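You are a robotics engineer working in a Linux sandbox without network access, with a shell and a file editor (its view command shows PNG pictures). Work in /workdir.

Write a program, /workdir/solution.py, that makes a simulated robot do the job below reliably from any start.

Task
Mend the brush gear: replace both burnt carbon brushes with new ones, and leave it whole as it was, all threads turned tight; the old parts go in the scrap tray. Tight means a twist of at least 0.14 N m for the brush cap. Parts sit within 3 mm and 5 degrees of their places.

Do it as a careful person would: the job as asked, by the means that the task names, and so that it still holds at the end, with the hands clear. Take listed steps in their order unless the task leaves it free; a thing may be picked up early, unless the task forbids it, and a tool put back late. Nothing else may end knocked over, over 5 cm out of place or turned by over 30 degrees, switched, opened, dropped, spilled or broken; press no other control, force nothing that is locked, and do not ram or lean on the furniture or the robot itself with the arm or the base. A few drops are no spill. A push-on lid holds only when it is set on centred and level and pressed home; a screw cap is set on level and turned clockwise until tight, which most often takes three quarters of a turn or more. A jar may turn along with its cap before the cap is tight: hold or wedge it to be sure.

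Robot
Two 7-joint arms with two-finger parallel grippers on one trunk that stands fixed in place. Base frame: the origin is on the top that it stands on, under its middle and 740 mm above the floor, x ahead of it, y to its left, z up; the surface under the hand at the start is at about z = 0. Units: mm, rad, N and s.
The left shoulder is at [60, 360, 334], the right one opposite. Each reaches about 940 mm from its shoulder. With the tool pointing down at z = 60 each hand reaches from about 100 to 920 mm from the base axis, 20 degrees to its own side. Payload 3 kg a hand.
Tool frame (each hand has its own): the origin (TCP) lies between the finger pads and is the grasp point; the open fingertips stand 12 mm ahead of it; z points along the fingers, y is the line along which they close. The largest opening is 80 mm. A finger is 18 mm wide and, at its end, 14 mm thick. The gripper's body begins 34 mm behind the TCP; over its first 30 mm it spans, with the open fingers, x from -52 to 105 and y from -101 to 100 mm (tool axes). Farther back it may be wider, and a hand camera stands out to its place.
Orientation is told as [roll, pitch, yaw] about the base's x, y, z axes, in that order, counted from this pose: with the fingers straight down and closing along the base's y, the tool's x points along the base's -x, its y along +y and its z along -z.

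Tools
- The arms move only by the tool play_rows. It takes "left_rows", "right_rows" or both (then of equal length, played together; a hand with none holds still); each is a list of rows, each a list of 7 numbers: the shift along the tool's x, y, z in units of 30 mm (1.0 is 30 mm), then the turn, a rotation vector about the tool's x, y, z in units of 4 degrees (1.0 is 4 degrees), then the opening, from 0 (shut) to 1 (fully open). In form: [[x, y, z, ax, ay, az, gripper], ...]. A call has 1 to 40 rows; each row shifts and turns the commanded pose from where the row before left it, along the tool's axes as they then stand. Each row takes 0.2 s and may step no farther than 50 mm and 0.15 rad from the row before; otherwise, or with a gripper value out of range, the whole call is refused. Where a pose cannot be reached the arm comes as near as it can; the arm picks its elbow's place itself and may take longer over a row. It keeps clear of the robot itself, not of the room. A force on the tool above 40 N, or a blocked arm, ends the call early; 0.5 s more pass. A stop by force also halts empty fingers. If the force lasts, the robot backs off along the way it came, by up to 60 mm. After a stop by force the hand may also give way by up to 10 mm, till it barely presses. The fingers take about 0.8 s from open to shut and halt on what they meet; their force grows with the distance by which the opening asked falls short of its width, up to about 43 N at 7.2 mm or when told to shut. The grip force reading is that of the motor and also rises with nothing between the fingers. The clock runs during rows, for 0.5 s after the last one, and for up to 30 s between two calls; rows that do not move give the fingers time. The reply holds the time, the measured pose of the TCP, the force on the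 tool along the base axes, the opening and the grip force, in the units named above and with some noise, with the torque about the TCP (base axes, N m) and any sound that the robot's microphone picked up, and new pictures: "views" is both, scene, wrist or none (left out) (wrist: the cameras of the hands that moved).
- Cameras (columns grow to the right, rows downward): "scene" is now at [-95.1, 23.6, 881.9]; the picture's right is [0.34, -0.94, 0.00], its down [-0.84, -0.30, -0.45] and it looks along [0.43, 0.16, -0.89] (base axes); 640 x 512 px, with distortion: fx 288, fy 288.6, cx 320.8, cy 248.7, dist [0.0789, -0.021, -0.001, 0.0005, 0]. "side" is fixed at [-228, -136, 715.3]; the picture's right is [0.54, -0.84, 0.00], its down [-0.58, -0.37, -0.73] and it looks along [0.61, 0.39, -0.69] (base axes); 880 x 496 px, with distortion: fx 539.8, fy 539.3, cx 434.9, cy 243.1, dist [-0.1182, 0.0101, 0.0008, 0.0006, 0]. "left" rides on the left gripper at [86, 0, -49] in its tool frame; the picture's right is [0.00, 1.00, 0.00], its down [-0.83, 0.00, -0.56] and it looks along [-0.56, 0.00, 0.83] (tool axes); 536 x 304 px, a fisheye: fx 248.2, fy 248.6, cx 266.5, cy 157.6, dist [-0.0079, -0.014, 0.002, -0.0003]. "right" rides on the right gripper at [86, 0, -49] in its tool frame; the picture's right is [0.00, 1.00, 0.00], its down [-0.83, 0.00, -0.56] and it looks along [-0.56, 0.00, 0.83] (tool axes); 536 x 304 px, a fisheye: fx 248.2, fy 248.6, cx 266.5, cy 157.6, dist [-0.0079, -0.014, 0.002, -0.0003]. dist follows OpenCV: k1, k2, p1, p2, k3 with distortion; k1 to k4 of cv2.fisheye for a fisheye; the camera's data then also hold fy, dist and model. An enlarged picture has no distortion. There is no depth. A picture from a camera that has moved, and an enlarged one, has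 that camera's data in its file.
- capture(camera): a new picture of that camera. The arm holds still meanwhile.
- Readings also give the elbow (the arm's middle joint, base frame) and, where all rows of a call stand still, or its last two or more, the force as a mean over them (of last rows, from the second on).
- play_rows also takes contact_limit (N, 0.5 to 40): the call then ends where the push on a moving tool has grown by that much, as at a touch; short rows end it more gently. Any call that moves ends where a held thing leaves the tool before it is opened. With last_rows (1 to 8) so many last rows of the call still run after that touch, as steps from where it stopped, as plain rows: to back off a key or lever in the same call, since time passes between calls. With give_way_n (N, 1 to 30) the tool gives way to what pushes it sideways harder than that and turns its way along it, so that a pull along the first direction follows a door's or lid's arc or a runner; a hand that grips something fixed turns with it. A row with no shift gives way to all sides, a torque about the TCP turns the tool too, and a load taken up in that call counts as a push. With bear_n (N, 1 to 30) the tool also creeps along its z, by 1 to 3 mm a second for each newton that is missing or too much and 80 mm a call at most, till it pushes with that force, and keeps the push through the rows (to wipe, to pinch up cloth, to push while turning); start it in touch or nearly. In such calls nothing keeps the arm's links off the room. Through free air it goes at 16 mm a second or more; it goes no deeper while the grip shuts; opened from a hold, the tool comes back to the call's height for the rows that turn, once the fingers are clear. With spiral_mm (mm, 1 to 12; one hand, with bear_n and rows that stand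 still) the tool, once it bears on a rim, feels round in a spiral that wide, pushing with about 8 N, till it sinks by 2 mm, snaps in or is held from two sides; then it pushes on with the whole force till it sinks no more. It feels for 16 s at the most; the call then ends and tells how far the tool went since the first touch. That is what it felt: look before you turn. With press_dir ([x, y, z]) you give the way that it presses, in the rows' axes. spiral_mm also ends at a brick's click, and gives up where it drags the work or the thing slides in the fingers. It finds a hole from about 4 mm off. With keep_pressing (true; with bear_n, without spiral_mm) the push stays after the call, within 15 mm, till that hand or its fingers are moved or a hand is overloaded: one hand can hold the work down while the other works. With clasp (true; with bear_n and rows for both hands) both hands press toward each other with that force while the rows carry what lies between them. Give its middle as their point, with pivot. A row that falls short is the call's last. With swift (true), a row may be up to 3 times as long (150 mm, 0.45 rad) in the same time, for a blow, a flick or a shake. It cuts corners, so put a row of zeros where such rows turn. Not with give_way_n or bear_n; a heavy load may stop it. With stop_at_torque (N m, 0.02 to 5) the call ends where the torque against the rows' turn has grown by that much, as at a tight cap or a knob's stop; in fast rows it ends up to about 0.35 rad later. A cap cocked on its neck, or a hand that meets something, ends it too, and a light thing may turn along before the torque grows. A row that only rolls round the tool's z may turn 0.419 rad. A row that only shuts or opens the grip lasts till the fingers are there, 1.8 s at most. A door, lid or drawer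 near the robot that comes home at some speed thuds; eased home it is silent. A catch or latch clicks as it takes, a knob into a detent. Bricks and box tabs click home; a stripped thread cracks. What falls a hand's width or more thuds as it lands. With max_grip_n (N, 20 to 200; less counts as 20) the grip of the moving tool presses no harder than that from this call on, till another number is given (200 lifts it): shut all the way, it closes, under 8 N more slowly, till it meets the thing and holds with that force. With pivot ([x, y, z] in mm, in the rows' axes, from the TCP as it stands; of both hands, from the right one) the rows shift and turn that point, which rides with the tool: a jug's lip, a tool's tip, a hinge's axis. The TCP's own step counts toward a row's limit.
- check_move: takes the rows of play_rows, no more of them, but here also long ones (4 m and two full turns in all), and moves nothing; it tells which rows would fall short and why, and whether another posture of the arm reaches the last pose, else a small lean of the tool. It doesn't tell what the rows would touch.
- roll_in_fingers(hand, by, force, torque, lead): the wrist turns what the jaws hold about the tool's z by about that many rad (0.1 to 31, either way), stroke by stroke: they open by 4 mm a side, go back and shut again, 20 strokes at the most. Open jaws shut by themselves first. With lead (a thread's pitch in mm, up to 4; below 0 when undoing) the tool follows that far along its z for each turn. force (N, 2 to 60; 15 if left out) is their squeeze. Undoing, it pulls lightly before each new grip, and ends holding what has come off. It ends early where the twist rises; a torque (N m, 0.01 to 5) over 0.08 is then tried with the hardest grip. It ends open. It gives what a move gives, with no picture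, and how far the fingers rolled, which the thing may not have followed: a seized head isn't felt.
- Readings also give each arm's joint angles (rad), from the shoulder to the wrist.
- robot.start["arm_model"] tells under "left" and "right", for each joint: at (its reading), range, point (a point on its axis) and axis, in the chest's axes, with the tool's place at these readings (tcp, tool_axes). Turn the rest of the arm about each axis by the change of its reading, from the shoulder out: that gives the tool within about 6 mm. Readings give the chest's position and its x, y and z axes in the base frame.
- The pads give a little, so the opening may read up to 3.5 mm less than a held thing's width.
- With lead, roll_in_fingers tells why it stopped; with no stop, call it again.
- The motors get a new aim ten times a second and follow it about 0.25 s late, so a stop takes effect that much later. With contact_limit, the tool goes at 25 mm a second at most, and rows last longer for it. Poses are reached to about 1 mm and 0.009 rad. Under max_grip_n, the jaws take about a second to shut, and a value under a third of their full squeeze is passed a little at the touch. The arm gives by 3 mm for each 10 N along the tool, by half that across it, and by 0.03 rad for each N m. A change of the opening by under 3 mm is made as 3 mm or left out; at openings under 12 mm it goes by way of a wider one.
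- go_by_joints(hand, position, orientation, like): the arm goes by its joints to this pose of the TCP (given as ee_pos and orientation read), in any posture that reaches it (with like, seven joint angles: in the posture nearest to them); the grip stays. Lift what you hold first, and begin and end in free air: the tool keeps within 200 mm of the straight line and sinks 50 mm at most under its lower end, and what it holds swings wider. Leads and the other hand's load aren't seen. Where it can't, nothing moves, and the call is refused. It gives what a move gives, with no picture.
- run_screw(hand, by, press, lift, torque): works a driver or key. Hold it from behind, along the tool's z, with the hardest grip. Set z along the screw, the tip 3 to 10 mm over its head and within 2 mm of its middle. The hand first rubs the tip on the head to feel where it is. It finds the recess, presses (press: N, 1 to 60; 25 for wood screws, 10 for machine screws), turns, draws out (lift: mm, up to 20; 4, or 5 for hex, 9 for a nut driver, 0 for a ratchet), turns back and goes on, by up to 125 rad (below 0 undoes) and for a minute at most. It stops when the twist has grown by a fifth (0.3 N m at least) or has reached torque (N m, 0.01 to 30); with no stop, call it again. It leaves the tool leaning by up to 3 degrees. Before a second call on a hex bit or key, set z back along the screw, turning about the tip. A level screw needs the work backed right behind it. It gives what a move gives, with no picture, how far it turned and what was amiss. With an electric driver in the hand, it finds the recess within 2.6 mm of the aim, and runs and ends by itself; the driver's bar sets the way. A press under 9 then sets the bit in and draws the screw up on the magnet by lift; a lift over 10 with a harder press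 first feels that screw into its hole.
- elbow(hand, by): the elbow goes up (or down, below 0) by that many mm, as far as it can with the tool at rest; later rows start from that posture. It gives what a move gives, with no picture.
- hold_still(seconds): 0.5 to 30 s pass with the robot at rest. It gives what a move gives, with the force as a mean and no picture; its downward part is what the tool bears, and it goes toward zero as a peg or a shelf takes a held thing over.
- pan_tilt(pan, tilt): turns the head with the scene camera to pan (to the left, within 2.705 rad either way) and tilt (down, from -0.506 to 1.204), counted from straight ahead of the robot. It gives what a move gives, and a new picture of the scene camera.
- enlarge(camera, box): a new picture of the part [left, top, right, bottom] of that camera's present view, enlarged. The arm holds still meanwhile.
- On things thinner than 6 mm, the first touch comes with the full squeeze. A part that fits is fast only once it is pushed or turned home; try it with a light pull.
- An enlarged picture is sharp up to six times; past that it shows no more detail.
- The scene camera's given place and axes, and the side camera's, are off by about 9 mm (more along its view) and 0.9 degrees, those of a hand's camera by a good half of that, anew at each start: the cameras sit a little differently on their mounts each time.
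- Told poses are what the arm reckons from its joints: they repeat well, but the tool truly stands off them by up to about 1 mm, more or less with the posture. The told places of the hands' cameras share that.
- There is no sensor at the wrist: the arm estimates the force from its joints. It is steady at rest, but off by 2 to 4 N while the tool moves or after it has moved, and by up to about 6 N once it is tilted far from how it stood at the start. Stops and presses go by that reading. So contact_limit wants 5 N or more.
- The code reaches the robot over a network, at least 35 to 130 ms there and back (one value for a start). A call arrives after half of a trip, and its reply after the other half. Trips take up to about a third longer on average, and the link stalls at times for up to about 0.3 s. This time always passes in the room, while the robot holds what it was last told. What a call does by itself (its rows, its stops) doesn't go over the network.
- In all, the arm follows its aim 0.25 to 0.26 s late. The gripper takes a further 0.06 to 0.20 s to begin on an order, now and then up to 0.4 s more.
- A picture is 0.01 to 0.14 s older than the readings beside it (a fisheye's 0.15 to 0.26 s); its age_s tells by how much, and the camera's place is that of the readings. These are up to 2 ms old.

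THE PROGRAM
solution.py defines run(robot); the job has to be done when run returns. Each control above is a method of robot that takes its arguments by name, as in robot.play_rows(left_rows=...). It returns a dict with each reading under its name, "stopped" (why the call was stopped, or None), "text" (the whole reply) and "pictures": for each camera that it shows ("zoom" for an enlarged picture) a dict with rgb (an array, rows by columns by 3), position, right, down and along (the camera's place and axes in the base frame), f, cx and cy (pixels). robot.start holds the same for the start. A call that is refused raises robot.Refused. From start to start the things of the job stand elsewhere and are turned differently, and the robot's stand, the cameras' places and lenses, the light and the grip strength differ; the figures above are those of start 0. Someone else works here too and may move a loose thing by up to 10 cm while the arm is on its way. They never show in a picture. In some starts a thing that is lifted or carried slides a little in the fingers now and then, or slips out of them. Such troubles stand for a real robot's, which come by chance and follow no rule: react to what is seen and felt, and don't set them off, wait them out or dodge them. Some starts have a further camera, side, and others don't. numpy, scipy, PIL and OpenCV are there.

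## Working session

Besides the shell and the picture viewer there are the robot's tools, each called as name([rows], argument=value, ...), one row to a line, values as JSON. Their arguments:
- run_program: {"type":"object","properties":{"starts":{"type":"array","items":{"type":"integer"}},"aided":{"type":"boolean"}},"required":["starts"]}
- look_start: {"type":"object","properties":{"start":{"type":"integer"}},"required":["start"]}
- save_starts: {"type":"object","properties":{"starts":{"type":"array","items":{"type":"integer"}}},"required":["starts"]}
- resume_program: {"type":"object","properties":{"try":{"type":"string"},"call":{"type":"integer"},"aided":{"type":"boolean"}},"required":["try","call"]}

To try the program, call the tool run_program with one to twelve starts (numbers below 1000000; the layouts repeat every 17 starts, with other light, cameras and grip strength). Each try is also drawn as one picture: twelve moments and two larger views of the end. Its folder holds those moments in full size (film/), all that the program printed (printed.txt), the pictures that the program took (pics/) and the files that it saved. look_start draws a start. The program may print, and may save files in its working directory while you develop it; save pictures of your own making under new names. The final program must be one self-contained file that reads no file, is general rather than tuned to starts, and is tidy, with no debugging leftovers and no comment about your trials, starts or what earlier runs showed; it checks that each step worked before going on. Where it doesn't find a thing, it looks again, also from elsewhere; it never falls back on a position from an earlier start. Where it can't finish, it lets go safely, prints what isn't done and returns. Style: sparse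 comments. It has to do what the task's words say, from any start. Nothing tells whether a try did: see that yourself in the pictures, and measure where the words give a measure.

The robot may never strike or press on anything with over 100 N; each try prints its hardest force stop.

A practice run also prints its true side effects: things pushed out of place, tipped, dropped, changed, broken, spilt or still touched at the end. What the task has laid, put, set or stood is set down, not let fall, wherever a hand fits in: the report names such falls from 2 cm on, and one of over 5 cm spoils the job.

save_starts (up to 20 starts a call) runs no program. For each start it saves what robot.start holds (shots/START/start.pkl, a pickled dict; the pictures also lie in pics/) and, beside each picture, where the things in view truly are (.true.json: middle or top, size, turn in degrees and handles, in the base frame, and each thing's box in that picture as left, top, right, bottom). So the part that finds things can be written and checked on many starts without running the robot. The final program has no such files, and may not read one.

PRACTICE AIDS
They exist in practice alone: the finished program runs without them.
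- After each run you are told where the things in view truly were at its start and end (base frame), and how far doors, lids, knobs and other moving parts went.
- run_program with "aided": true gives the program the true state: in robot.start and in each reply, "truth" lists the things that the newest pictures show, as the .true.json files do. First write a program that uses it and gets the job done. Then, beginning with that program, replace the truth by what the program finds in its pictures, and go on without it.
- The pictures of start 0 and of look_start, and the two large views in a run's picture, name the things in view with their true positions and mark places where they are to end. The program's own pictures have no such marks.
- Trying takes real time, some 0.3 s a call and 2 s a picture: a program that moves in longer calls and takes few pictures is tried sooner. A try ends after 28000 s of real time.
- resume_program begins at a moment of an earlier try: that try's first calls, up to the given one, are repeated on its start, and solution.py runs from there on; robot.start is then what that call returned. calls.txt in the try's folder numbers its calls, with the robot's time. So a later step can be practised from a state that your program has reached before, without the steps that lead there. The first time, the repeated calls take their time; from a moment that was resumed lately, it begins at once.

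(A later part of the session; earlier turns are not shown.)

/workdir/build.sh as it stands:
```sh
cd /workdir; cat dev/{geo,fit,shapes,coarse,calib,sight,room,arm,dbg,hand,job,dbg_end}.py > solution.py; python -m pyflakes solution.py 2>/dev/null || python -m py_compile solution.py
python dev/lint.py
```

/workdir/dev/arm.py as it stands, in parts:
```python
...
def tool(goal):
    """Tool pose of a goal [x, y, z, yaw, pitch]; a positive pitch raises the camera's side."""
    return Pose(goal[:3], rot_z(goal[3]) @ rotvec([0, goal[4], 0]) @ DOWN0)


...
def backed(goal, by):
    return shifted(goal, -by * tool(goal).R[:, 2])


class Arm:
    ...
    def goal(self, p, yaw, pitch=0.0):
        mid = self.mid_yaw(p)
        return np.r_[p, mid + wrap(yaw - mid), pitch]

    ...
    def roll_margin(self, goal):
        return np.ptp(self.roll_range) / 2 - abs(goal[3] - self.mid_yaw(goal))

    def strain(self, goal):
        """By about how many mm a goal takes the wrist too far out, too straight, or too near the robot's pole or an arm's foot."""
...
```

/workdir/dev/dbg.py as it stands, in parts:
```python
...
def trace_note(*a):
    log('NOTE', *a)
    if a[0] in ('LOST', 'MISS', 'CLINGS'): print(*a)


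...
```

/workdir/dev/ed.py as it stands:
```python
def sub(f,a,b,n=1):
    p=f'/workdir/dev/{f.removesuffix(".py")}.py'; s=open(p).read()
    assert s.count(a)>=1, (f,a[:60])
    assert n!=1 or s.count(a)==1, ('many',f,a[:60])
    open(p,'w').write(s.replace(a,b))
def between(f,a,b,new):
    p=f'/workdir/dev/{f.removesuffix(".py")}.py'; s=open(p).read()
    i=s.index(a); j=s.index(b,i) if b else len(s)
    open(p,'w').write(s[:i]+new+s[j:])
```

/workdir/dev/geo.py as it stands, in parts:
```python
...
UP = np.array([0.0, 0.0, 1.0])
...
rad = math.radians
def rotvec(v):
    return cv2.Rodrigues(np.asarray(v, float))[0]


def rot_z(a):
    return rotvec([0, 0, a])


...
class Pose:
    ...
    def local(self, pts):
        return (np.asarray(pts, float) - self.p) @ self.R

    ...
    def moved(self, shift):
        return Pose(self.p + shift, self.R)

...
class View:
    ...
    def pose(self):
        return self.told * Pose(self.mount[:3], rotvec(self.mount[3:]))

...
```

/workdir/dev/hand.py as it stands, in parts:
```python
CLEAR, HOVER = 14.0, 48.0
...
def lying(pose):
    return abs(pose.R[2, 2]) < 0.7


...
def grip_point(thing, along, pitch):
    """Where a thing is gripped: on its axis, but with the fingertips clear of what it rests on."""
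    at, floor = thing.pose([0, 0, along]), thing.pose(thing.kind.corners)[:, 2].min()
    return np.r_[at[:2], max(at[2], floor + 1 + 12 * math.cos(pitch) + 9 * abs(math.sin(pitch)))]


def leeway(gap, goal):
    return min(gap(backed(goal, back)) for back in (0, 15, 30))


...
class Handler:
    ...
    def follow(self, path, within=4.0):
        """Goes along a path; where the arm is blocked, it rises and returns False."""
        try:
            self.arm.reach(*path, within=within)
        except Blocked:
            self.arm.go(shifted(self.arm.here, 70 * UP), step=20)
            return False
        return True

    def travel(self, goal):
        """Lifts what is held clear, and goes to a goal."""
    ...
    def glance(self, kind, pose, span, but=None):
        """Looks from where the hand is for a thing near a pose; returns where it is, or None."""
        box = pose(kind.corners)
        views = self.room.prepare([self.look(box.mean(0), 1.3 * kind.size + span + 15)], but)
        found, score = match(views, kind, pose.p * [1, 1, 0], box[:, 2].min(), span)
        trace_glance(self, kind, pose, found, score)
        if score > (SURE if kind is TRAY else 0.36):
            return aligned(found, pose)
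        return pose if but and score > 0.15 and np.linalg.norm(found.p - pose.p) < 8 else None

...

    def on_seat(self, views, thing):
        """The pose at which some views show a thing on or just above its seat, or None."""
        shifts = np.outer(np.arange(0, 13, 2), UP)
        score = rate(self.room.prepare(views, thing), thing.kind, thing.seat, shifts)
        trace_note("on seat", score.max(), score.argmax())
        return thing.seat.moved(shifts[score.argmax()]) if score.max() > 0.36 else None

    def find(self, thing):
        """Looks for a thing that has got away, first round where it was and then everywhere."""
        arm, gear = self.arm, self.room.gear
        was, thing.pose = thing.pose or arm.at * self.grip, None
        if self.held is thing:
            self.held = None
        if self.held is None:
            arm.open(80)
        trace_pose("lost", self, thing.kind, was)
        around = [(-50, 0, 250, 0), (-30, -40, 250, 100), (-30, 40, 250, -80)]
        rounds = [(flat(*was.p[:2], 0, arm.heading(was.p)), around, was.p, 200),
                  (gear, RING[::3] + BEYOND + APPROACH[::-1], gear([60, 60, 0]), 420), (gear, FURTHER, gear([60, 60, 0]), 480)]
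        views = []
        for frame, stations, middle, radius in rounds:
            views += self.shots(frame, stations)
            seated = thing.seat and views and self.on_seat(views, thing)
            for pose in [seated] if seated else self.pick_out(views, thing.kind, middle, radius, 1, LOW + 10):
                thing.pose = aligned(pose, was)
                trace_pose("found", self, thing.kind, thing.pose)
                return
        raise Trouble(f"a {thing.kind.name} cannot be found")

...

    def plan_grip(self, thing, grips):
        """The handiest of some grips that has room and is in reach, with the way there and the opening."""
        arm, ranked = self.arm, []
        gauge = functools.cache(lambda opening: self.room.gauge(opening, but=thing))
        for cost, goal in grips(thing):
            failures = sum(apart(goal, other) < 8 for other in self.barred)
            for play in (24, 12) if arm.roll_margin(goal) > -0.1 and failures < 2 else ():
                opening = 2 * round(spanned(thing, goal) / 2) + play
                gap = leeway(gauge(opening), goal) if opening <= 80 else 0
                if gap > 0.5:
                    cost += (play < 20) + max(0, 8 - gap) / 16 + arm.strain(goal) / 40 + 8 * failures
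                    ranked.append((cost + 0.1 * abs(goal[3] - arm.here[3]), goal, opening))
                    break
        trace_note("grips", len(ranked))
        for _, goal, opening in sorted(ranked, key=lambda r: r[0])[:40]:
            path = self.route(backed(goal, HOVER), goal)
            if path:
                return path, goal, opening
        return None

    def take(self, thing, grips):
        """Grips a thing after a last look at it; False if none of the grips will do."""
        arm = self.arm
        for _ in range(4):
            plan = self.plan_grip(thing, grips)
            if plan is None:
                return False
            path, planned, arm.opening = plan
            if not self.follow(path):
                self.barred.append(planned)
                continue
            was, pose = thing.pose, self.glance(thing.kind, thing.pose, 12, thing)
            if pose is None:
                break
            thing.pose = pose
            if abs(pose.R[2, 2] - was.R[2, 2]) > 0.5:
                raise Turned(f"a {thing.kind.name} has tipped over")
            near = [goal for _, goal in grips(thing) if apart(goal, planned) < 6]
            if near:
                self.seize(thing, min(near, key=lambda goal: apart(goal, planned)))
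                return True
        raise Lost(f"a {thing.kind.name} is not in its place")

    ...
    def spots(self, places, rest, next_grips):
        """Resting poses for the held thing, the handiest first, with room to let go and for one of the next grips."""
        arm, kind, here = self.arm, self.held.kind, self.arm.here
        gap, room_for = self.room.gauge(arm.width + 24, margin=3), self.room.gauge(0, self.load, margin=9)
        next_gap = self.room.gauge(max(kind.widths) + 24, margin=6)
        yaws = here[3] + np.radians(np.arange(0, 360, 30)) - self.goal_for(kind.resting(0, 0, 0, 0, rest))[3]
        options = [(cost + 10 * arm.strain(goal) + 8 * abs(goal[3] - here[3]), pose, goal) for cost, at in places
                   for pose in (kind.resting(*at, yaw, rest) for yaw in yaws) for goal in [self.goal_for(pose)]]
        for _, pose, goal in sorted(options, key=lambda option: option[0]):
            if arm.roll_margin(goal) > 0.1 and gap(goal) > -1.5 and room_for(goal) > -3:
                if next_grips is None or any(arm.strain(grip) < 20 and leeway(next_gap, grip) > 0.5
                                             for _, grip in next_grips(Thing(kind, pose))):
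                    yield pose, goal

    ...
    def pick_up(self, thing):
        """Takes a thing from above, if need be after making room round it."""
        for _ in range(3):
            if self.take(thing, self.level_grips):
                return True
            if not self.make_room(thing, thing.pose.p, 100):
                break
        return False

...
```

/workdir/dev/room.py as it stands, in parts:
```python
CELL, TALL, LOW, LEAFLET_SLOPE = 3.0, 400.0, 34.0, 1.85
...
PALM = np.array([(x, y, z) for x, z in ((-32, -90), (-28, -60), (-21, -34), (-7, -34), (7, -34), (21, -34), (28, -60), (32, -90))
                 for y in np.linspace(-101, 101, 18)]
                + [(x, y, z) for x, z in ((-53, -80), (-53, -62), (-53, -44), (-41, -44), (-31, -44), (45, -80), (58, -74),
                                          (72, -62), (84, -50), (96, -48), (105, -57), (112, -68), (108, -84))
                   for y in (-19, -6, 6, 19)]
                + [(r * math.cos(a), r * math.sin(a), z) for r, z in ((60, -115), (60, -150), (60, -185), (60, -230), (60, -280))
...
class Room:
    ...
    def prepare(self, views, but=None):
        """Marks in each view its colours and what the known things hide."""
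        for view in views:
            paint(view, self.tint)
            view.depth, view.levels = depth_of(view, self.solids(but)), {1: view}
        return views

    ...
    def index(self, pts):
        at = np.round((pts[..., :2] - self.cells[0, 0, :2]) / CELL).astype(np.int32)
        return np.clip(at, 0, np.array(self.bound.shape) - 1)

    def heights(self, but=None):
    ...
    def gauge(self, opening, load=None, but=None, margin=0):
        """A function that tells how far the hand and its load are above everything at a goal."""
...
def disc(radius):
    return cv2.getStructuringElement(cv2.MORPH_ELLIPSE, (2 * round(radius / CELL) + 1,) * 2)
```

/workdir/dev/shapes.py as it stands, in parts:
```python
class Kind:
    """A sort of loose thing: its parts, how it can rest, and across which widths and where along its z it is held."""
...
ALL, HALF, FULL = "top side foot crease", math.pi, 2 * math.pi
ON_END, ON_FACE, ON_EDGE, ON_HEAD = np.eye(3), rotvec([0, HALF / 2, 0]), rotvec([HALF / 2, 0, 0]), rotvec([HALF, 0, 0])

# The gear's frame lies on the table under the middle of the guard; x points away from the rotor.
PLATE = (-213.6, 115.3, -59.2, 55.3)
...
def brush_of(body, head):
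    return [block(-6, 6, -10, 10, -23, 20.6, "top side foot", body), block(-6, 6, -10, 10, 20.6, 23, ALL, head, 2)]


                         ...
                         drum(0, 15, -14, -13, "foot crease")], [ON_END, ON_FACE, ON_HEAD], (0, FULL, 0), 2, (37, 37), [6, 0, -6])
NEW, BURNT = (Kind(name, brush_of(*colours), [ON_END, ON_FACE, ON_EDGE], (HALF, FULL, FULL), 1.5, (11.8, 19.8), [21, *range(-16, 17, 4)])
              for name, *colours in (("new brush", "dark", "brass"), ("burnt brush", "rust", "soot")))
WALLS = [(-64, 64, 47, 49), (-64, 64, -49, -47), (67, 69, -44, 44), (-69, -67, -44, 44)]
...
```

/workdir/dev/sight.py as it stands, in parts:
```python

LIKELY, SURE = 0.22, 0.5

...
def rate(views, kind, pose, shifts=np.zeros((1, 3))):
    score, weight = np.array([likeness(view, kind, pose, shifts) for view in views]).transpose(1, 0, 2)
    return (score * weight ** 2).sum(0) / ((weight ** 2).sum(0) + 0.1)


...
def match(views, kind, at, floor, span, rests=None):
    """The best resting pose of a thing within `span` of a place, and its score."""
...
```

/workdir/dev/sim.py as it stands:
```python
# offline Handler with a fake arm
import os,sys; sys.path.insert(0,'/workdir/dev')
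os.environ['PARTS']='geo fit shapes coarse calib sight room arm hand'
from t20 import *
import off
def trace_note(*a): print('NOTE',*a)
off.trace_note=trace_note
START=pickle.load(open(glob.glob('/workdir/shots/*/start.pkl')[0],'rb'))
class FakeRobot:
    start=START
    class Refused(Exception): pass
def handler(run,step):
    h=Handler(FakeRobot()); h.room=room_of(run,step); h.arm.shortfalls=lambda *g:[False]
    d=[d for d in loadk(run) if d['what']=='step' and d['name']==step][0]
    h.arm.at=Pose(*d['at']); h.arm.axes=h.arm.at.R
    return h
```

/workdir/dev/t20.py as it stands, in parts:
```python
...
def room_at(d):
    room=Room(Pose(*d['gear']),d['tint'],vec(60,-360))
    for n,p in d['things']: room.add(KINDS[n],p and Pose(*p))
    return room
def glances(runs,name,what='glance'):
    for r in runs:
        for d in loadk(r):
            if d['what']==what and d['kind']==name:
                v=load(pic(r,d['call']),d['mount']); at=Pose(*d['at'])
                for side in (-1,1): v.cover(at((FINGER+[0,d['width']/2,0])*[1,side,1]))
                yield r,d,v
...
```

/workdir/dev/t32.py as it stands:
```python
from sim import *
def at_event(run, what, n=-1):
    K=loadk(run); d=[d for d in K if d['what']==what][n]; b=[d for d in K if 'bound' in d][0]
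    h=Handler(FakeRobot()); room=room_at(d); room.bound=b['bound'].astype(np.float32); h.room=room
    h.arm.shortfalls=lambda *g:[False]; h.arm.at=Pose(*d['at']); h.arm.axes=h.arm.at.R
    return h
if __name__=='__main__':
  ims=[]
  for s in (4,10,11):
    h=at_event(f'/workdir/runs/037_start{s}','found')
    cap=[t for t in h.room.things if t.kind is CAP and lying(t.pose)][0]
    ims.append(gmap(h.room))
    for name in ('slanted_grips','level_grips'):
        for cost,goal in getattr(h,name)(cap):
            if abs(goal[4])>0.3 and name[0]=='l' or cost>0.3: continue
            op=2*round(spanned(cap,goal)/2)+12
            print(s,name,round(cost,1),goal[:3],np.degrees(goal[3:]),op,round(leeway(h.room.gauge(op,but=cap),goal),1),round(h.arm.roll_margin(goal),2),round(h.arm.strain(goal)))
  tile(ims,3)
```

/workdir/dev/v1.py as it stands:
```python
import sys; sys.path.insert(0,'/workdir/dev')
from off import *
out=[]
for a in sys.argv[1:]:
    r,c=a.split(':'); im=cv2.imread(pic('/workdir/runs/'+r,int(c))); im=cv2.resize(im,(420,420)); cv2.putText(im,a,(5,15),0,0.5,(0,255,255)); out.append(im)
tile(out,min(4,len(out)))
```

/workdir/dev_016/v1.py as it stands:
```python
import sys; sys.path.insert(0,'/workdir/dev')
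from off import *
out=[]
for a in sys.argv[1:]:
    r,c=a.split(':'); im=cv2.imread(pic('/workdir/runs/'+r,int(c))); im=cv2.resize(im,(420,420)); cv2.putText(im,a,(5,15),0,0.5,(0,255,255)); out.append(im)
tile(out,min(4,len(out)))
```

```bash
cd /workdir; awk '/STEP fitting new brush/{f=1} f' runs/041_start16/log.txt | grep -v '^  t' | sed 's/z\[ *-\?0\. *-\?0\. *100\.\]//g; s/  */ /g; s/\.0\b//g' | cut -c1-170 | grep -v 'seed.*>0\.[01]' | head -40; grep enlarge runs/041_start16/calls.txt | tail -22 | awk '{printf "%s ", $1}'
```

```text
STEP fitting new brush 1 283.8 call 164
NOTE grips 5
GLANCE 167 new brush [325. -24.3 23. ] yaw0 -> [325.2 -24.6 23. ] yaw0.8 0.70 TRUE [326, -24, 23] yaw0 tilt0
NOTE TEST DROP ('fitting new brush 1', 'new brush') [313.1 89.1 156. ]
NOTE LOST a part has slipped from the fingers
LOST new brush [314.1 89.2 134.4] yaw44.8 TRUE [326, -24, 23] yaw0 tilt0 
NOTE on seat 0.02101534611295096 1
 seed new brush 1@282,63:0.52>0.25
 seed new brush 1@255,153:0.43>0.22
 seed new brush 1@420,225:0.42>0.24
 seed new brush 1@294,48:0.35>0.25
 seed new brush 1@261,171:0.34>0.21
 seed new brush 2@420,222:0.52>0.27
 seed new brush 2@279,63:0.45>0.29
GLANCE 188 new brush [275.9 58.1 84. ] yaw46.5 z[ 72. -69. 0.] -> [274.3 56.9 84. ] yaw48.9 z[ 75. -66. 0.] 0.16 TRUE [279, 60, 86] yaw-133 tilt90
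GLANCE 191 new brush [275.9 58.1 84. ] yaw46.5 z[ 72. -69. 0.] -> [283.7 66.3 84. ] yaw115.1 z[91. 42. 0.] 0.19 TRUE [279, 60, 86] yaw-133 tilt90
GLANCE 194 new brush [275.9 58.1 84. ] yaw46.5 z[ 72. -69. 0.] -> [281.5 61.7 84. ] yaw18.7 z[ 32. -95. 0.] 0.19 TRUE [279, 60, 86] yaw-133 tilt90
GLANCE 197 new brush [425.5 233.7 10. ] yaw-169 z[-19. 98. 0.] -> [432.2 242. 6. ] yaw35.7 z[81. 58. 0.] 0.18 TRUE [279, 60, 86] yaw-133 tilt90
GLANCE 200 new brush [425.5 233.7 10. ] yaw-169 z[-19. 98. 0.] -> [425.6 234.1 6. ] yaw158.5 z[-93. 37. 0.] 0.20 TRUE [279, 60, 86] yaw-133 tilt90
GLANCE 203 new brush [425.5 233.7 10. ] yaw-169 z[-19. 98. 0.] -> [433.7 240.2 10. ] yaw51.3 z[ 78. -62. 0.] 0.22 TRUE [279, 60, 86] yaw-133 tilt90
NOTE on seat 0.02214568785764782 0
 seed new brush 0@252,145:0.17>0.24
 seed new brush 1@279,64:0.53>0.32
 seed new brush 1@285,322:0.42>0.22
 seed new brush 1@420,226:0.39>0.21
 seed new brush 2@288,316:0.51>0.27
 seed new brush 2@279,64:0.47>0.41
 seed new brush 2@282,334:0.45>0.23
GLANCE 224 new brush [276.7 58.7 84. ] yaw37.4 z[ 61. -79. 0.] -> [275.2 59.8 80. ] yaw-43.3 z[ 73. -69. 0.] 0.22 TRUE [279, 60, 86] yaw-133 tilt90
GLANCE 227 new brush [276.7 58.7 84. ] yaw37.4 z[ 61. -79. 0.] -> [288.8 61.1 84. ] yaw127.2 z[80. 60. 0.] 0.17 TRUE [279, 60, 86] yaw-133 tilt90
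GLANCE 230 new brush [276.7 58.7 84. ] yaw37.4 z[ 61. -79. 0.] -> [281. 61.6 84. ] yaw19.2 z[ 33. -94. 0.] 0.20 TRUE [279, 60, 86] yaw-133 tilt90
GLANCE 233 new brush [299.4 325.3 10. ] yaw-66.5 z[-92. -40. 0.] -> [298.7 328.8 10. ] yaw-100.1 z[-98. 18. 0.] 0.26 TRUE [154, 131, 23] yaw-133 tilt0
GLANCE 236 new brush [299.4 325.3 10. ] yaw-66.5 z[-92. -40. 0.] -> [292.5 332.7 10. ] yaw-65.5 z[-91. -42. 0.] 0.19 TRUE [154, 131, 23] yaw-133 tilt0
GLANCE 239 new brush [299.4 325.3 10. ] yaw-66.5 z[-92. -40. 0.] -> [302.6 336.3 10. ] yaw75.9 z[ 97. -24. 0.] 0.21 TRUE [154, 131, 23] yaw-133 tilt0
GLANCE 242 new brush [240.5 155.9 23. ] yaw168.7 -> [236. 155.9 10. ] yaw139.2 z[65. 76. 0.] 0.00 TRUE [154, 131, 23] yaw-133 tilt0
GLANCE 245 new brush [240.5 155.9 23. ] yaw168.7 -> [232.1 146.4 6. ] yaw129.2 z[-63. 77. 0.] 0.11 TRUE [154, 131, 23] yaw-133 tilt0
GLANCE 248 new brush [240.5 155.9 23. ] yaw168.7 -> [241. 167.9 23. ] yaw150.8 0.01 TRUE [154, 131, 23] yaw-133 tilt0
 short [([415, 403, 290], 65, 0)] row 4, 5 (row 4: the arm is stretched; short by 53 mm and 0.157 rad; no clear posture reaches the last pose from here; it does w
 short [([415, 403, 290], 65, 0)] row 4, 5 (row 4: the arm is stretched; short by 52 mm and 0 rad; no clear posture reaches the last pose from here; it does wit
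 short [([246, 389, 290], 45, 0)] row 3, 4 (row 3: the arm would meet the other arm; short by 118 mm and 0.541 rad; no clear posture reaches the last pose from he
203 206 209 212 215 218 221 224 227 230 233 236 239 242 245 248 251 254 261 264 267 270 
```

```bash
cd /workdir; python dev/v1.py 041_start16:188 041_start16:191 041_start16:194 041_start16:224
```

```text
(no output)
```

View /workdir/tmp/m.png

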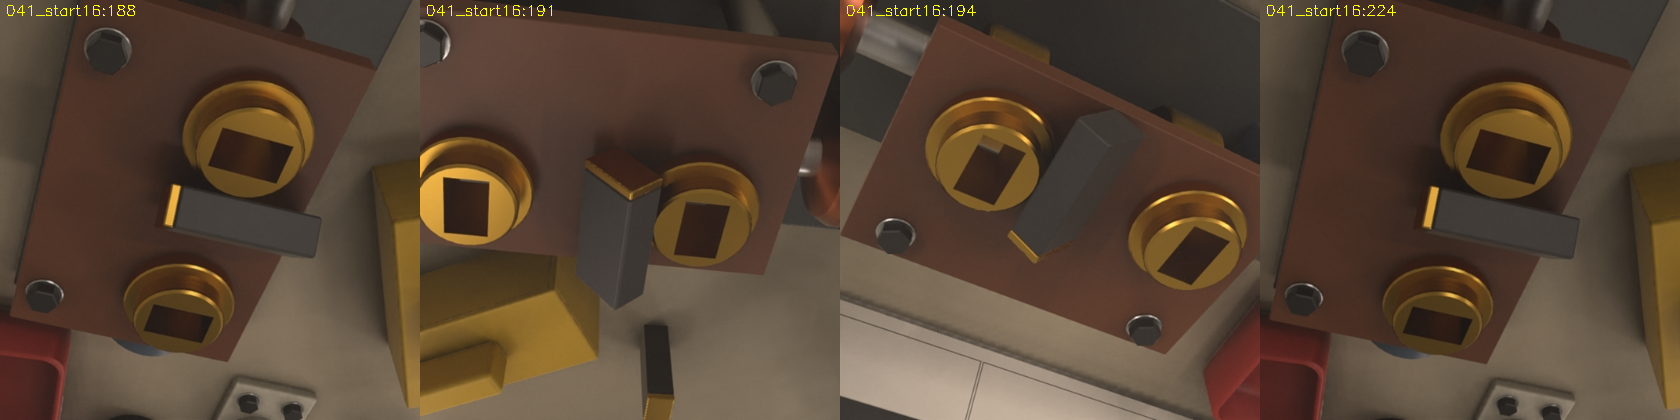

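```bash
cd /workdir/dev; cat > t42.py <<'E'
from t32 import *
import off
for ang in (35,45,55):
  NEW.rests=[ON_END,ON_FACE,ON_EDGE]+[ON_FACE@rot_z(rad(a)) for a in (ang,-ang)]; NEW.period=(HALF,)+(FULL,)*4
  out=[]
  for r,d,v in glances(['/workdir/runs/041_start16'],'new brush'):
    if d['call'] not in (188,191,194,224,227,230): continue
    room=room_at(d); room.prepare([v]); pose=Pose(*d['pose']); t0=time.time()
    f,s=match([v],NEW,pose.p*[1,1,0],74,12)
    out.append(f"{s:.2f} {f.p.round()} {f.R[2].round(1)} {time.time()-t0:.1f}s")
  print(ang,out)
E
python t42.py
```

```text
35 ['0.16 [274.  57.  84.] [0. 1. 0.] 1.2s', '0.26 [288.  58.  85.] [-0.8 -0.6  0. ] 1.2s', '0.22 [277.  58.  85.] [-0.8  0.6  0. ] 1.2s', '0.23 [276.  59.  85.] [-0.8 -0.6  0. ] 1.2s', '0.22 [288.  59.  85.] [-0.8 -0.6  0. ] 1.2s', '0.24 [278.  59.  85.] [-0.8  0.6  0. ] 1.2s']
45 ['0.19 [276.  61.  85.] [-0.7 -0.7  0. ] 1.2s', '0.30 [278.  60.  85.] [-0.7 -0.7  0. ] 1.3s', '0.34 [278.  61.  85.] [-0.7 -0.7  0. ] 0.8s', '0.35 [277.  60.  85.] [-0.7 -0.7  0. ] 0.7s', '0.27 [278.  60.  85.] [-0.7 -0.7  0. ] 0.8s', '0.37 [278.  60.  85.] [-0.7 -0.7  0. ] 0.7s']
55 ['0.26 [277.  59.  86.] [-0.6 -0.8  0. ] 0.8s', '0.31 [278.  60.  86.] [-0.6 -0.8  0. ] 1.0s', '0.30 [278.  61.  86.] [-0.6 -0.8  0. ] 0.7s', '0.39 [277.  59.  86.] [-0.6 -0.8  0. ] 0.7s', '0.22 [287.  60.  86.] [-0.6 -0.8  0. ] 0.8s', '0.41 [277.  60.  86.] [-0.6 -0.8  0. ] 0.8s']
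```

```bash
cd /workdir/dev; python - <<'E'
from ed import *
between('hand','    def on_seat(','    def find(','''    def on_seat(self, views, thing, least):
        """The pose at which some views show a thing on or just above its seat, or None."""
        shifts = np.outer(np.arange(0, 13, 2), UP)
        score = rate(self.room.prepare(views, thing), thing.kind, thing.seat, shifts)
        trace_note("on seat", score.max(), score.argmax())
        return thing.seat.moved(shifts[score.argmax()]) if score.max() > least else None

''')
sub('hand','''        was, thing.pose = thing.pose or arm.at * self.grip, None
''','''        # A burnt brush shows faintly in its holder: unless the fingers have just missed it there, they will feel for it.
        least = FAINT if thing.kind is BURNT and not (thing.pose and thing.seated) else FAIR
        was, thing.pose = thing.pose or arm.at * self.grip, None
''')
sub('hand','self.on_seat(views, thing)\n','self.on_seat(views, thing, least)\n')
sub('hand','else 0.36):','else FAIR):')
sub('hand','but and score > 0.15','but and score > FAINT')
sub('sight','LIKELY, SURE = 0.22, 0.5','FAINT, LIKELY, FAIR, SURE = 0.15, 0.22, 0.36, 0.5')
sub('hand','any(arm.strain(grip) < 20 and leeway','any(arm.strain(backed(grip, HOVER)) < 20 and leeway')
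sub('hand','def plan_grip(self, thing, grips):','def plan_grip(self, thing, grips, tight=False):')
sub('hand','self.room.gauge(opening, but=thing))','self.room.gauge(opening, but=thing, margin=-6 * tight))')
sub('hand','for play in (24, 12) if','for play in (24, 12, 8)[:2 + tight] if')
sub('hand','def take(self, thing, grips):','def take(self, thing, grips, tight=False):')
sub('hand','self.plan_grip(thing, grips)','self.plan_grip(thing, grips, tight)')
sub('hand','''        """Takes a thing from above, if need be after making room round it."""''','''        """Takes a thing from above, if need be after making room round it, or at last with hardly any to spare."""''')
sub('hand','''                break
        return False

    def turn_up''','''                break
        return self.take(thing, self.level_grips, tight=True)

    def turn_up''')
sub('room','2 * round(radius / CELL) + 1','2 * round(max(0, radius) / CELL) + 1')
sub('shapes','''NEW, BURNT = (Kind(name, brush_of(*colours), [ON_END, ON_FACE, ON_EDGE], (HALF, FULL, FULL), 1.5, (11.8, 19.8), [21, *range(-16, 17, 4)])
''','''NEW, BURNT = (Kind(name, brush_of(*colours), [ON_END, ON_FACE, ON_EDGE, *ASLANT], (HALF, *[FULL] * 4), 1.5, (11.8, 19.8),
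                   [21, *range(-16, 17, 4)])
''')
sub('shapes','''rotvec([HALF, 0, 0])
''','''rotvec([HALF, 0, 0])
ASLANT = [ON_FACE @ rot_z(rad(roll)) for roll in (-50, 50)]
''')
E
cat > t43.py <<'E'
from t32 import *
for s in (0,4,15):
    h=at_event(f'/workdir/runs/041_start{s}','found')
    b=[t for t in h.room.things if t.kind in (NEW,BURNT) and t.pose is not None and lying(t.pose)][0]
    p=h.plan_grip(b,h.level_grips,True)
    print(s,p and (p[1][:3],np.degrees(p[1][3:]),p[2]))
E
python t43.py
```

```text
NOTE grips 0
0 None
NOTE grips 1
4 (array([518.03, 127.29,  15.68]), array([118.81,  25.  ]), 78)
NOTE grips 4
15 (array([354.95, 206.95,  14.61]), array([98.26, 12.  ]), 80)
```

```bash
cd /workdir/dev; cat > t44.py <<'E'
from t32 import *
h=at_event(f'/workdir/runs/041_start0','found'); room=h.room
b=[t for t in h.room.things if t.kind in (NEW,BURNT) and t.pose is not None and lying(t.pose)][0]
top=room.heights(b); under=cv2.dilate(top,disc(2))
a=math.atan2(b.pose.R[1,2],b.pose.R[0,2])
for turn in (90,-90):
  for pitch in (-45,-35,-25,-12,0,12,25,35,45):
    g=h.arm.goal(grip_point(b,0,rad(pitch)),a+rad(turn),rad(pitch))
    at=tool(g)(PALM); d=at[:,2]-under[tuple(room.index(at).T)]
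    print(turn,pitch,round(h.arm.roll_margin(g),2),round(leeway(room.gauge(58,but=b,margin=-6),g)),round(d.min()),PALM[d.argmin()].round(),room.gear.local(at[d.argmin()]).round())
E
python t44.py; cd ..; grep GLANCE runs/041_start0/log.txt | tail -2 | cut -c1-20;  grep enlarge runs/041_start0/calls.txt | tail -5
```

```text
90 -45 2.17 -358 -244 [108. -19. -84.] [ 101. -284.   -1.]
90 -35 2.17 -322 -224 [112. -19. -68.] [ 102. -279.    7.]
90 -25 2.17 -259 -197 [112. -19. -68.] [ 102. -279.   30.]
90 -12 2.17 -161 -161 [112. -19. -68.] [ 103. -272.   58.]
90 0 2.17 -116 -116 [112. -19. -68.] [ 104. -261.   81.]
90 12 2.17 -66 -66 [105. -19. -57.] [ 106. -240.   92.]
90 25 2.17 -25 -16 [ 96. -19. -48.] [ 109. -216.  100.]
90 35 2.17 -23 19 [ -30.   52. -115.] [ 57. -51.  93.]
90 45 2.17 -31 -17 [-32.  53. -90.] [ 55. -55.  57.]
-90 -45 0.41 -79 -79 [112. -19. -68.] [ 94. -19. -15.]
-90 -35 0.41 -57 -57 [112. -19. -68.] [ 95. -15.   7.]
-90 -25 0.41 -34 -34 [112. -19. -68.] [ 95. -16.  30.]
-90 -12 0.41 -21 -10 [-21. 101. -34.] [ 197. -173.   52.]
-90 0 0.41 -62 -32 [-53.  19. -44.] [ 111. -202.   57.]
-90 12 0.41 -155 -58 [-53.  19. -44.] [ 110. -210.   47.]
-90 25 0.41 -259 -83 [-53.  19. -44.] [ 109. -216.   33.]
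-90 35 0.41 -322 -156 [ -58.   16. -280.] [  89. -356.  212.]
-90 45 0.41 -358 -229 [ -60.    0. -280.] [  70. -386.  171.]
GLANCE 258 new brush
GLANCE 275 new brush
272 495.6 s enlarge
275 501.6 s enlarge
287 521.0 s enlarge
290 525.7 s enlarge
293 531.9 s enlarge
```

```bash
cd /workdir; sed -i "s/^STRESS\['p'\] = .*/STRESS['p'] = {}/" dev/dbg.py; bash build.sh
```

```text
attr? 1059 job __dict__
unused: ['VERBOSE', 'TRUTH']
```

run_program(starts=[51,52,53,54,55,56,57,58,59], aided=true)

```text
start 51: the program ran to its end; ended at 464 s after 270 calls; force stops 0; side effects: none; picture: runs/042_start51/film.png
truly, at the start (base frame, mm): new carbon brush middle [179.0, 134.0, 23.0], turned -106.0 degrees; new carbon brush middle [239.0, 246.0, 23.0], turned 113.0 degrees; brush guard middle [290.0, 64.0, 104.0], turned -135.0 degrees; scrap top [456.0, 192.0, 4.0], turned 151.0 degrees; leaflet middle [568.0, -24.0, 133.0], turned -127.0 degrees; yellow coil middle [523.0, 460.0, 12.0], turned -116.0 degrees; blue coil middle [590.0, 392.0, 12.0], turned -139.0 degrees; scrap tray middle [456.0, 192.0, 15.0], turned 151.0 degrees; hand nut middle [633.0, 315.0, 8.0], turned -135.0 degrees; blue coil middle [590.0, 534.0, 12.0], turned -150.0 degrees; red coil middle [654.0, 463.0, 12.0], turned -155.0 degrees; connection board middle [721.0, 368.0, 9.0], turned -135.0 degrees
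truly, at the end (base frame, mm): new carbon brush middle [315.0, 89.0, 81.0], turned -135.0 degrees; new carbon brush middle [265.0, 38.0, 81.0], turned 45.0 degrees; brush guard middle [290.0, 64.0, 104.0], turned -135.0 degrees; burnt carbon brush middle [476.0, 178.0, 27.0], turned -135.0 degrees; burnt carbon brush middle [436.0, 202.0, 27.0], turned -135.0 degrees; scrap top [456.0, 192.0, 4.0], turned 151.0 degrees; scrap tray middle [456.0, 192.0, 15.0], turned 151.0 degrees; leaflet middle [568.0, -24.0, 133.0], turned -127.0 degrees
CLINGS
end 463.4

start 52: the program ran to its end; ended at 455 s after 288 calls; force stops 0; side effects: none; picture: runs/042_start52/film.png
truly, at the start (base frame, mm): new carbon brush middle [231.0, 426.0, 23.0], turned 59.0 degrees; new carbon brush middle [340.0, 293.0, 23.0], turned 44.0 degrees; brush guard middle [325.0, 99.0, 104.0], turned -135.0 degrees; scrap top [487.0, 224.0, 4.0], turned -30.0 degrees; yellow coil middle [559.0, 495.0, 12.0], turned -116.0 degrees; leaflet middle [639.0, 59.0, 133.0], turned -130.0 degrees; blue coil middle [626.0, 569.0, 12.0], turned -150.0 degrees; blue coil middle [626.0, 428.0, 12.0], turned -139.0 degrees; red coil middle [689.0, 499.0, 12.0], turned -155.0 degrees; hand nut middle [668.0, 350.0, 8.0], turned -135.0 degrees; scrap tray middle [487.0, 224.0, 15.0], turned -30.0 degrees
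truly, at the end (base frame, mm): new carbon brush middle [300.0, 74.0, 81.0], turned 45.0 degrees; new carbon brush middle [350.0, 124.0, 81.0], turned 45.0 degrees; brush guard middle [325.0, 99.0, 104.0], turned -134.0 degrees; burnt carbon brush middle [512.0, 211.0, 27.0], turned -134.0 degrees; burnt carbon brush middle [464.0, 238.0, 27.0], turned -134.0 degrees; scrap top [488.0, 225.0, 4.0], turned -30.0 degrees; scrap tray middle [488.0, 225.0, 15.0], turned -30.0 degrees; leaflet middle [639.0, 59.0, 133.0], turned -130.0 degrees
end 455.1

start 53: the program ran to its end; ended at 467 s after 284 calls; force stops 0; side effects: none; picture: runs/042_start53/film.png
truly, at the start (base frame, mm): new carbon brush middle [259.0, 173.0, 23.0], turned 34.0 degrees; new carbon brush middle [384.0, 428.0, 23.0], turned -92.0 degrees; brush guard middle [325.0, 99.0, 104.0], turned -135.0 degrees; scrap top [512.0, 263.0, 4.0], turned 54.0 degrees; leaflet middle [550.0, -36.0, 133.0], turned -120.0 degrees; yellow coil middle [559.0, 495.0, 12.0], turned -116.0 degrees; scrap tray middle [512.0, 263.0, 15.0], turned 54.0 degrees; blue coil middle [626.0, 428.0, 12.0], turned -139.0 degrees
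truly, at the end (base frame, mm): new carbon brush middle [350.0, 123.0, 81.0], turned 45.0 degrees; new carbon brush middle [301.0, 74.0, 81.0], turned -135.0 degrees; brush guard middle [325.0, 99.0, 104.0], turned -135.0 degrees; burnt carbon brush middle [501.0, 241.0, 27.0], turned -135.0 degrees; burnt carbon brush middle [524.0, 271.0, 27.0], turned -75.0 degrees; scrap top [512.0, 263.0, 4.0], turned 54.0 degrees; leaflet middle [550.0, -36.0, 133.0], turned -120.0 degrees; scrap tray middle [512.0, 263.0, 15.0], turned 54.0 degrees
end 466.8

start 54: the program ran to its end; ended at 525 s after 300 calls; force stops 1, the hardest at 43 N; side effects: none; picture: runs/042_start54/film.png
truly, at the start (base frame, mm): new carbon brush middle [94.0, 56.0, 23.0], turned -133.0 degrees; new carbon brush middle [189.0, 81.0, 23.0], turned 163.0 degrees; brush guard middle [219.0, -7.0, 104.0], turned -135.0 degrees; scrap top [369.0, 123.0, 4.0], turned 135.0 degrees; leaflet middle [510.0, -24.0, 133.0], turned -135.0 degrees; blue coil middle [520.0, 322.0, 12.0], turned -139.0 degrees; hand nut middle [562.0, 244.0, 8.0], turned -135.0 degrees; red coil middle [583.0, 392.0, 12.0], turned -155.0 degrees; connection board middle [651.0, 297.0, 9.0], turned -135.0 degrees; yellow coil middle [453.0, 389.0, 12.0], turned -116.0 degrees; blue coil middle [520.0, 463.0, 12.0], turned -150.0 degrees; scrap tray middle [369.0, 123.0, 15.0], turned 135.0 degrees; leaflet middle [918.0, 312.0, 133.0], turned -135.0 degrees
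truly, at the end (base frame, mm): new carbon brush middle [194.0, -32.0, 81.0], turned 45.0 degrees; new carbon brush middle [244.0, 18.0, 81.0], turned -135.0 degrees; brush guard middle [219.0, -7.0, 104.0], turned -135.0 degrees; burnt carbon brush middle [390.0, 102.0, 27.0], turned -135.0 degrees; burnt carbon brush middle [352.0, 142.0, 27.0], turned -135.0 degrees; scrap top [369.0, 123.0, 4.0], turned 135.0 degrees; scrap tray middle [369.0, 123.0, 15.0], turned 135.0 degrees; leaflet middle [510.0, -24.0, 133.0], turned -135.0 degrees
slid guard 488.2
MISS guard
end 524.8

start 55: the program ran to its end; ended at 460 s after 281 calls; force stops 1, the hardest at 40 N; side effects: none; picture: runs/042_start55/film.png
truly, at the start (base frame, mm): new carbon brush middle [225.0, 216.0, 23.0], turned -112.0 degrees; new carbon brush middle [255.0, 184.0, 23.0], turned 30.0 degrees; brush guard middle [325.0, 99.0, 104.0], turned -135.0 degrees; scrap top [485.0, 221.0, 4.0], turned 169.0 degrees; leaflet middle [596.0, 25.0, 133.0], turned -140.0 degrees; yellow coil middle [559.0, 495.0, 12.0], turned -116.0 degrees; blue coil middle [626.0, 569.0, 12.0], turned -150.0 degrees; blue coil middle [626.0, 428.0, 12.0], turned -139.0 degrees; scrap tray middle [485.0, 221.0, 15.0], turned 169.0 degrees; red coil middle [689.0, 499.0, 12.0], turned -155.0 degrees; hand nut middle [668.0, 350.0, 8.0], turned -135.0 degrees
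truly, at the end (base frame, mm): new carbon brush middle [301.0, 74.0, 81.0], turned -135.0 degrees; new carbon brush middle [350.0, 124.0, 81.0], turned 45.0 degrees; brush guard middle [325.0, 99.0, 104.0], turned -135.0 degrees; burnt carbon brush middle [511.0, 215.0, 27.0], turned -135.0 degrees; burnt carbon brush middle [459.0, 225.0, 27.0], turned -135.0 degrees; scrap top [485.0, 221.0, 4.0], turned 169.0 degrees; scrap tray middle [485.0, 221.0, 15.0], turned 169.0 degrees; leaflet middle [596.0, 25.0, 133.0], turned -140.0 degrees
CLINGS
end 460.1

start 56: the program ran to its end; ended at 489 s after 280 calls; force stops 0; side effects: none; picture: runs/042_start56/film.png
truly, at the start (base frame, mm): new carbon brush middle [252.0, 280.0, 23.0], turned 91.0 degrees; new carbon brush middle [134.0, 94.0, 23.0], turned 109.0 degrees; brush guard middle [255.0, 28.0, 104.0], turned -135.0 degrees; scrap top [418.0, 164.0, 4.0], turned -148.0 degrees; leaflet middle [523.0, -34.0, 133.0], turned -132.0 degrees; yellow coil middle [488.0, 424.0, 12.0], turned -116.0 degrees; blue coil middle [555.0, 499.0, 12.0], turned -150.0 degrees; blue coil middle [555.0, 357.0, 12.0], turned -139.0 degrees; red coil middle [619.0, 428.0, 12.0], turned -155.0 degrees; hand nut middle [598.0, 279.0, 8.0], turned -135.0 degrees
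truly, at the end (base frame, mm): new carbon brush middle [230.0, 3.0, 81.0], turned 45.0 degrees; new carbon brush middle [279.0, 53.0, 81.0], turned 45.0 degrees; brush guard middle [255.0, 28.0, 104.0], turned -135.0 degrees; burnt carbon brush middle [396.0, 152.0, 27.0], turned -135.0 degrees; burnt carbon brush middle [444.0, 174.0, 27.0], turned -135.0 degrees; scrap top [418.0, 165.0, 4.0], turned -148.0 degrees; leaflet middle [523.0, -34.0, 133.0], turned -132.0 degrees; scrap tray middle [418.0, 165.0, 15.0], turned -148.0 degrees
end 489.1

start 57: the program ran to its end; ended at 471 s after 273 calls; force stops 0; side effects: none; picture: runs/042_start57/film.png
truly, at the start (base frame, mm): new carbon brush middle [294.0, 317.0, 23.0], turned -151.0 degrees; new carbon brush middle [184.0, 124.0, 23.0], turned 146.0 degrees; brush guard middle [290.0, 64.0, 104.0], turned -135.0 degrees; scrap top [481.0, 197.0, 4.0], turned -124.0 degrees; leaflet middle [601.0, 29.0, 133.0], turned -143.0 degrees; yellow coil middle [523.0, 460.0, 12.0], turned -116.0 degrees; blue coil middle [590.0, 392.0, 12.0], turned -139.0 degrees; scrap tray middle [481.0, 197.0, 15.0], turned -124.0 degrees; hand nut middle [633.0, 315.0, 8.0], turned -135.0 degrees; blue coil middle [590.0, 534.0, 12.0], turned -150.0 degrees; red coil middle [654.0, 463.0, 12.0], turned -155.0 degrees; connection board middle [721.0, 368.0, 9.0], turned -135.0 degrees
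truly, at the end (base frame, mm): new carbon brush middle [266.0, 39.0, 81.0], turned -135.0 degrees; new carbon brush middle [315.0, 88.0, 81.0], turned 46.0 degrees; brush guard middle [290.0, 64.0, 104.0], turned -135.0 degrees; burnt carbon brush middle [467.0, 175.0, 27.0], turned -135.0 degrees; burnt carbon brush middle [496.0, 218.0, 27.0], turned -135.0 degrees; scrap top [481.0, 197.0, 4.0], turned -124.0 degrees; scrap tray middle [481.0, 197.0, 15.0], turned -124.0 degrees; leaflet middle [601.0, 29.0, 133.0], turned -143.0 degrees
end 471.3

start 58: the program ran to its end; ended at 527 s after 306 calls; force stops 0; side effects: none; picture: runs/042_start58/film.png
truly, at the start (base frame, mm): new carbon brush middle [529.0, 237.0, 23.0], turned 172.0 degrees; new carbon brush middle [159.0, 182.0, 23.0], turned -9.0 degrees; brush guard middle [290.0, 64.0, 104.0], turned -135.0 degrees; scrap top [458.0, 144.0, 4.0], turned 134.0 degrees; leaflet middle [590.0, -2.0, 133.0], turned -136.0 degrees; yellow coil middle [523.0, 460.0, 12.0], turned -116.0 degrees; blue coil middle [590.0, 534.0, 12.0], turned -150.0 degrees; blue coil middle [590.0, 392.0, 12.0], turned -139.0 degrees; red coil middle [654.0, 463.0, 12.0], turned -155.0 degrees; hand nut middle [633.0, 315.0, 8.0], turned -135.0 degrees; connection board middle [721.0, 368.0, 9.0], turned -135.0 degrees; scrap tray middle [458.0, 144.0, 15.0], turned 134.0 degrees
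truly, at the end (base frame, mm): new carbon brush middle [315.0, 88.0, 81.0], turned -135.0 degrees; new carbon brush middle [265.0, 39.0, 81.0], turned 45.0 degrees; brush guard middle [290.0, 64.0, 104.0], turned -135.0 degrees; burnt carbon brush middle [478.0, 126.0, 27.0], turned -105.0 degrees; burnt carbon brush middle [441.0, 163.0, 27.0], turned -135.0 degrees; scrap top [458.0, 144.0, 4.0], turned 134.0 degrees; scrap tray middle [458.0, 144.0, 15.0], turned 134.0 degrees; leaflet middle [590.0, -2.0, 133.0], turned -136.0 degrees
CLINGS
CLINGS
CLINGS
end 526.9

start 59: the program ran to its end; ended at 498 s after 292 calls; force stops 0; side effects: none; picture: runs/042_start59/film.png
truly, at the start (base frame, mm): new carbon brush middle [394.0, 89.0, 31.0], turned 41.0 degrees; new carbon brush middle [156.0, 149.0, 23.0], turned 9.0 degrees; brush guard middle [290.0, 64.0, 104.0], turned -135.0 degrees; scrap top [503.0, 215.0, 4.0], turned -91.0 degrees; leaflet middle [559.0, -50.0, 133.0], turned -136.0 degrees; yellow coil middle [523.0, 460.0, 12.0], turned -116.0 degrees; blue coil middle [590.0, 392.0, 12.0], turned -139.0 degrees; scrap tray middle [503.0, 215.0, 15.0], turned -91.0 degrees; hand nut middle [633.0, 315.0, 8.0], turned -135.0 degrees; red coil middle [654.0, 463.0, 12.0], turned -155.0 degrees; blue coil middle [590.0, 534.0, 12.0], turned -150.0 degrees; connection board middle [721.0, 368.0, 9.0], turned -135.0 degrees
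truly, at the end (base frame, mm): new carbon brush middle [315.0, 89.0, 81.0], turned 45.0 degrees; new carbon brush middle [156.0, 149.0, 23.0], turned 9.0 degrees; brush cap middle [287.0, 275.0, 14.0], turned -164.0 degrees; brush cap middle [304.0, 347.0, 14.0], turned -132.0 degrees; brush guard middle [194.0, 140.0, 30.0], turned -106.0 degrees; burnt carbon brush middle [505.0, 190.0, 27.0], turned -135.0 degrees; burnt carbon brush middle [506.0, 241.0, 27.0], turned -135.0 degrees; scrap top [503.0, 215.0, 4.0], turned -91.0 degrees
LOST the fingers cannot get round a new brush
lost new brush [158.  147.6  23. ] yaw9.2 z[  0.   0. 100.] 264.8
found new brush [158.5 148.2  23. ] yaw8.9 z[  0.   0. 100.] 277.9
LOST the fingers cannot get round a new brush
lost new brush [157.  149.4  23. ] yaw8.5 z[  0.   0. 100.] 289.8
found new brush [158.5 148.3  23. ] yaw9.6 z[  0.   0. 100.] 304.1
LOST the fingers cannot get round a new brush
lost new brush [159. 149.  23.] yaw6.8 z[  0.   0. 100.] 321.0
found new brush [158.5 148.4  23. ] yaw9.0 z[  0.   0. 100.] 336.4
LOST the fingers cannot get round a new brush
lost new brush [157.7 149.9  23. ] yaw9.9 z[  0.   0. 100.] 355.7
found new brush [158.4 148.5  23. ] yaw9.0 z[  0.   0. 100.] 373.4
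LOST the fingers cannot get round a new brush
lost new brush [157.8 147.3  23. ] yaw9.3 z[  0.   0. 100.] 387.3
found new brush [158.4 148.3  23. ] yaw9.2 z[  0.   0. 100.] 400.5
LOST the fingers cannot get round a new brush
lost new brush [157.6 148.6  23. ] yaw9.3 z[  0.   0. 100.] 412.5
found new brush [158.4 148.4  23. ] yaw9.3 z[  0.   0. 100.] 426.8
LOST the fingers cannot get round a new brush
lost new brush [158.4 148.4  23. ] yaw9.3 z[  0.   0. 100.] 443.8
found new brush [158.3 148.4  23. ] yaw9.2 z[  0.   0. 100.] 459.1
LOST the fingers cannot get round a new brush
lost new brush [157.7 149.7  23. ] yaw9.1 z[  0.   0. 100.] 478.0
found new brush [158.5 148.4  23. ] yaw8.6 z[  0.   0. 100.] 495.7
Stopped: a new brush keeps getting away. Not done: fitting new brush 2, screwing on cap 1, screwing on cap 2, putting the guard back, taking the hand away.
```

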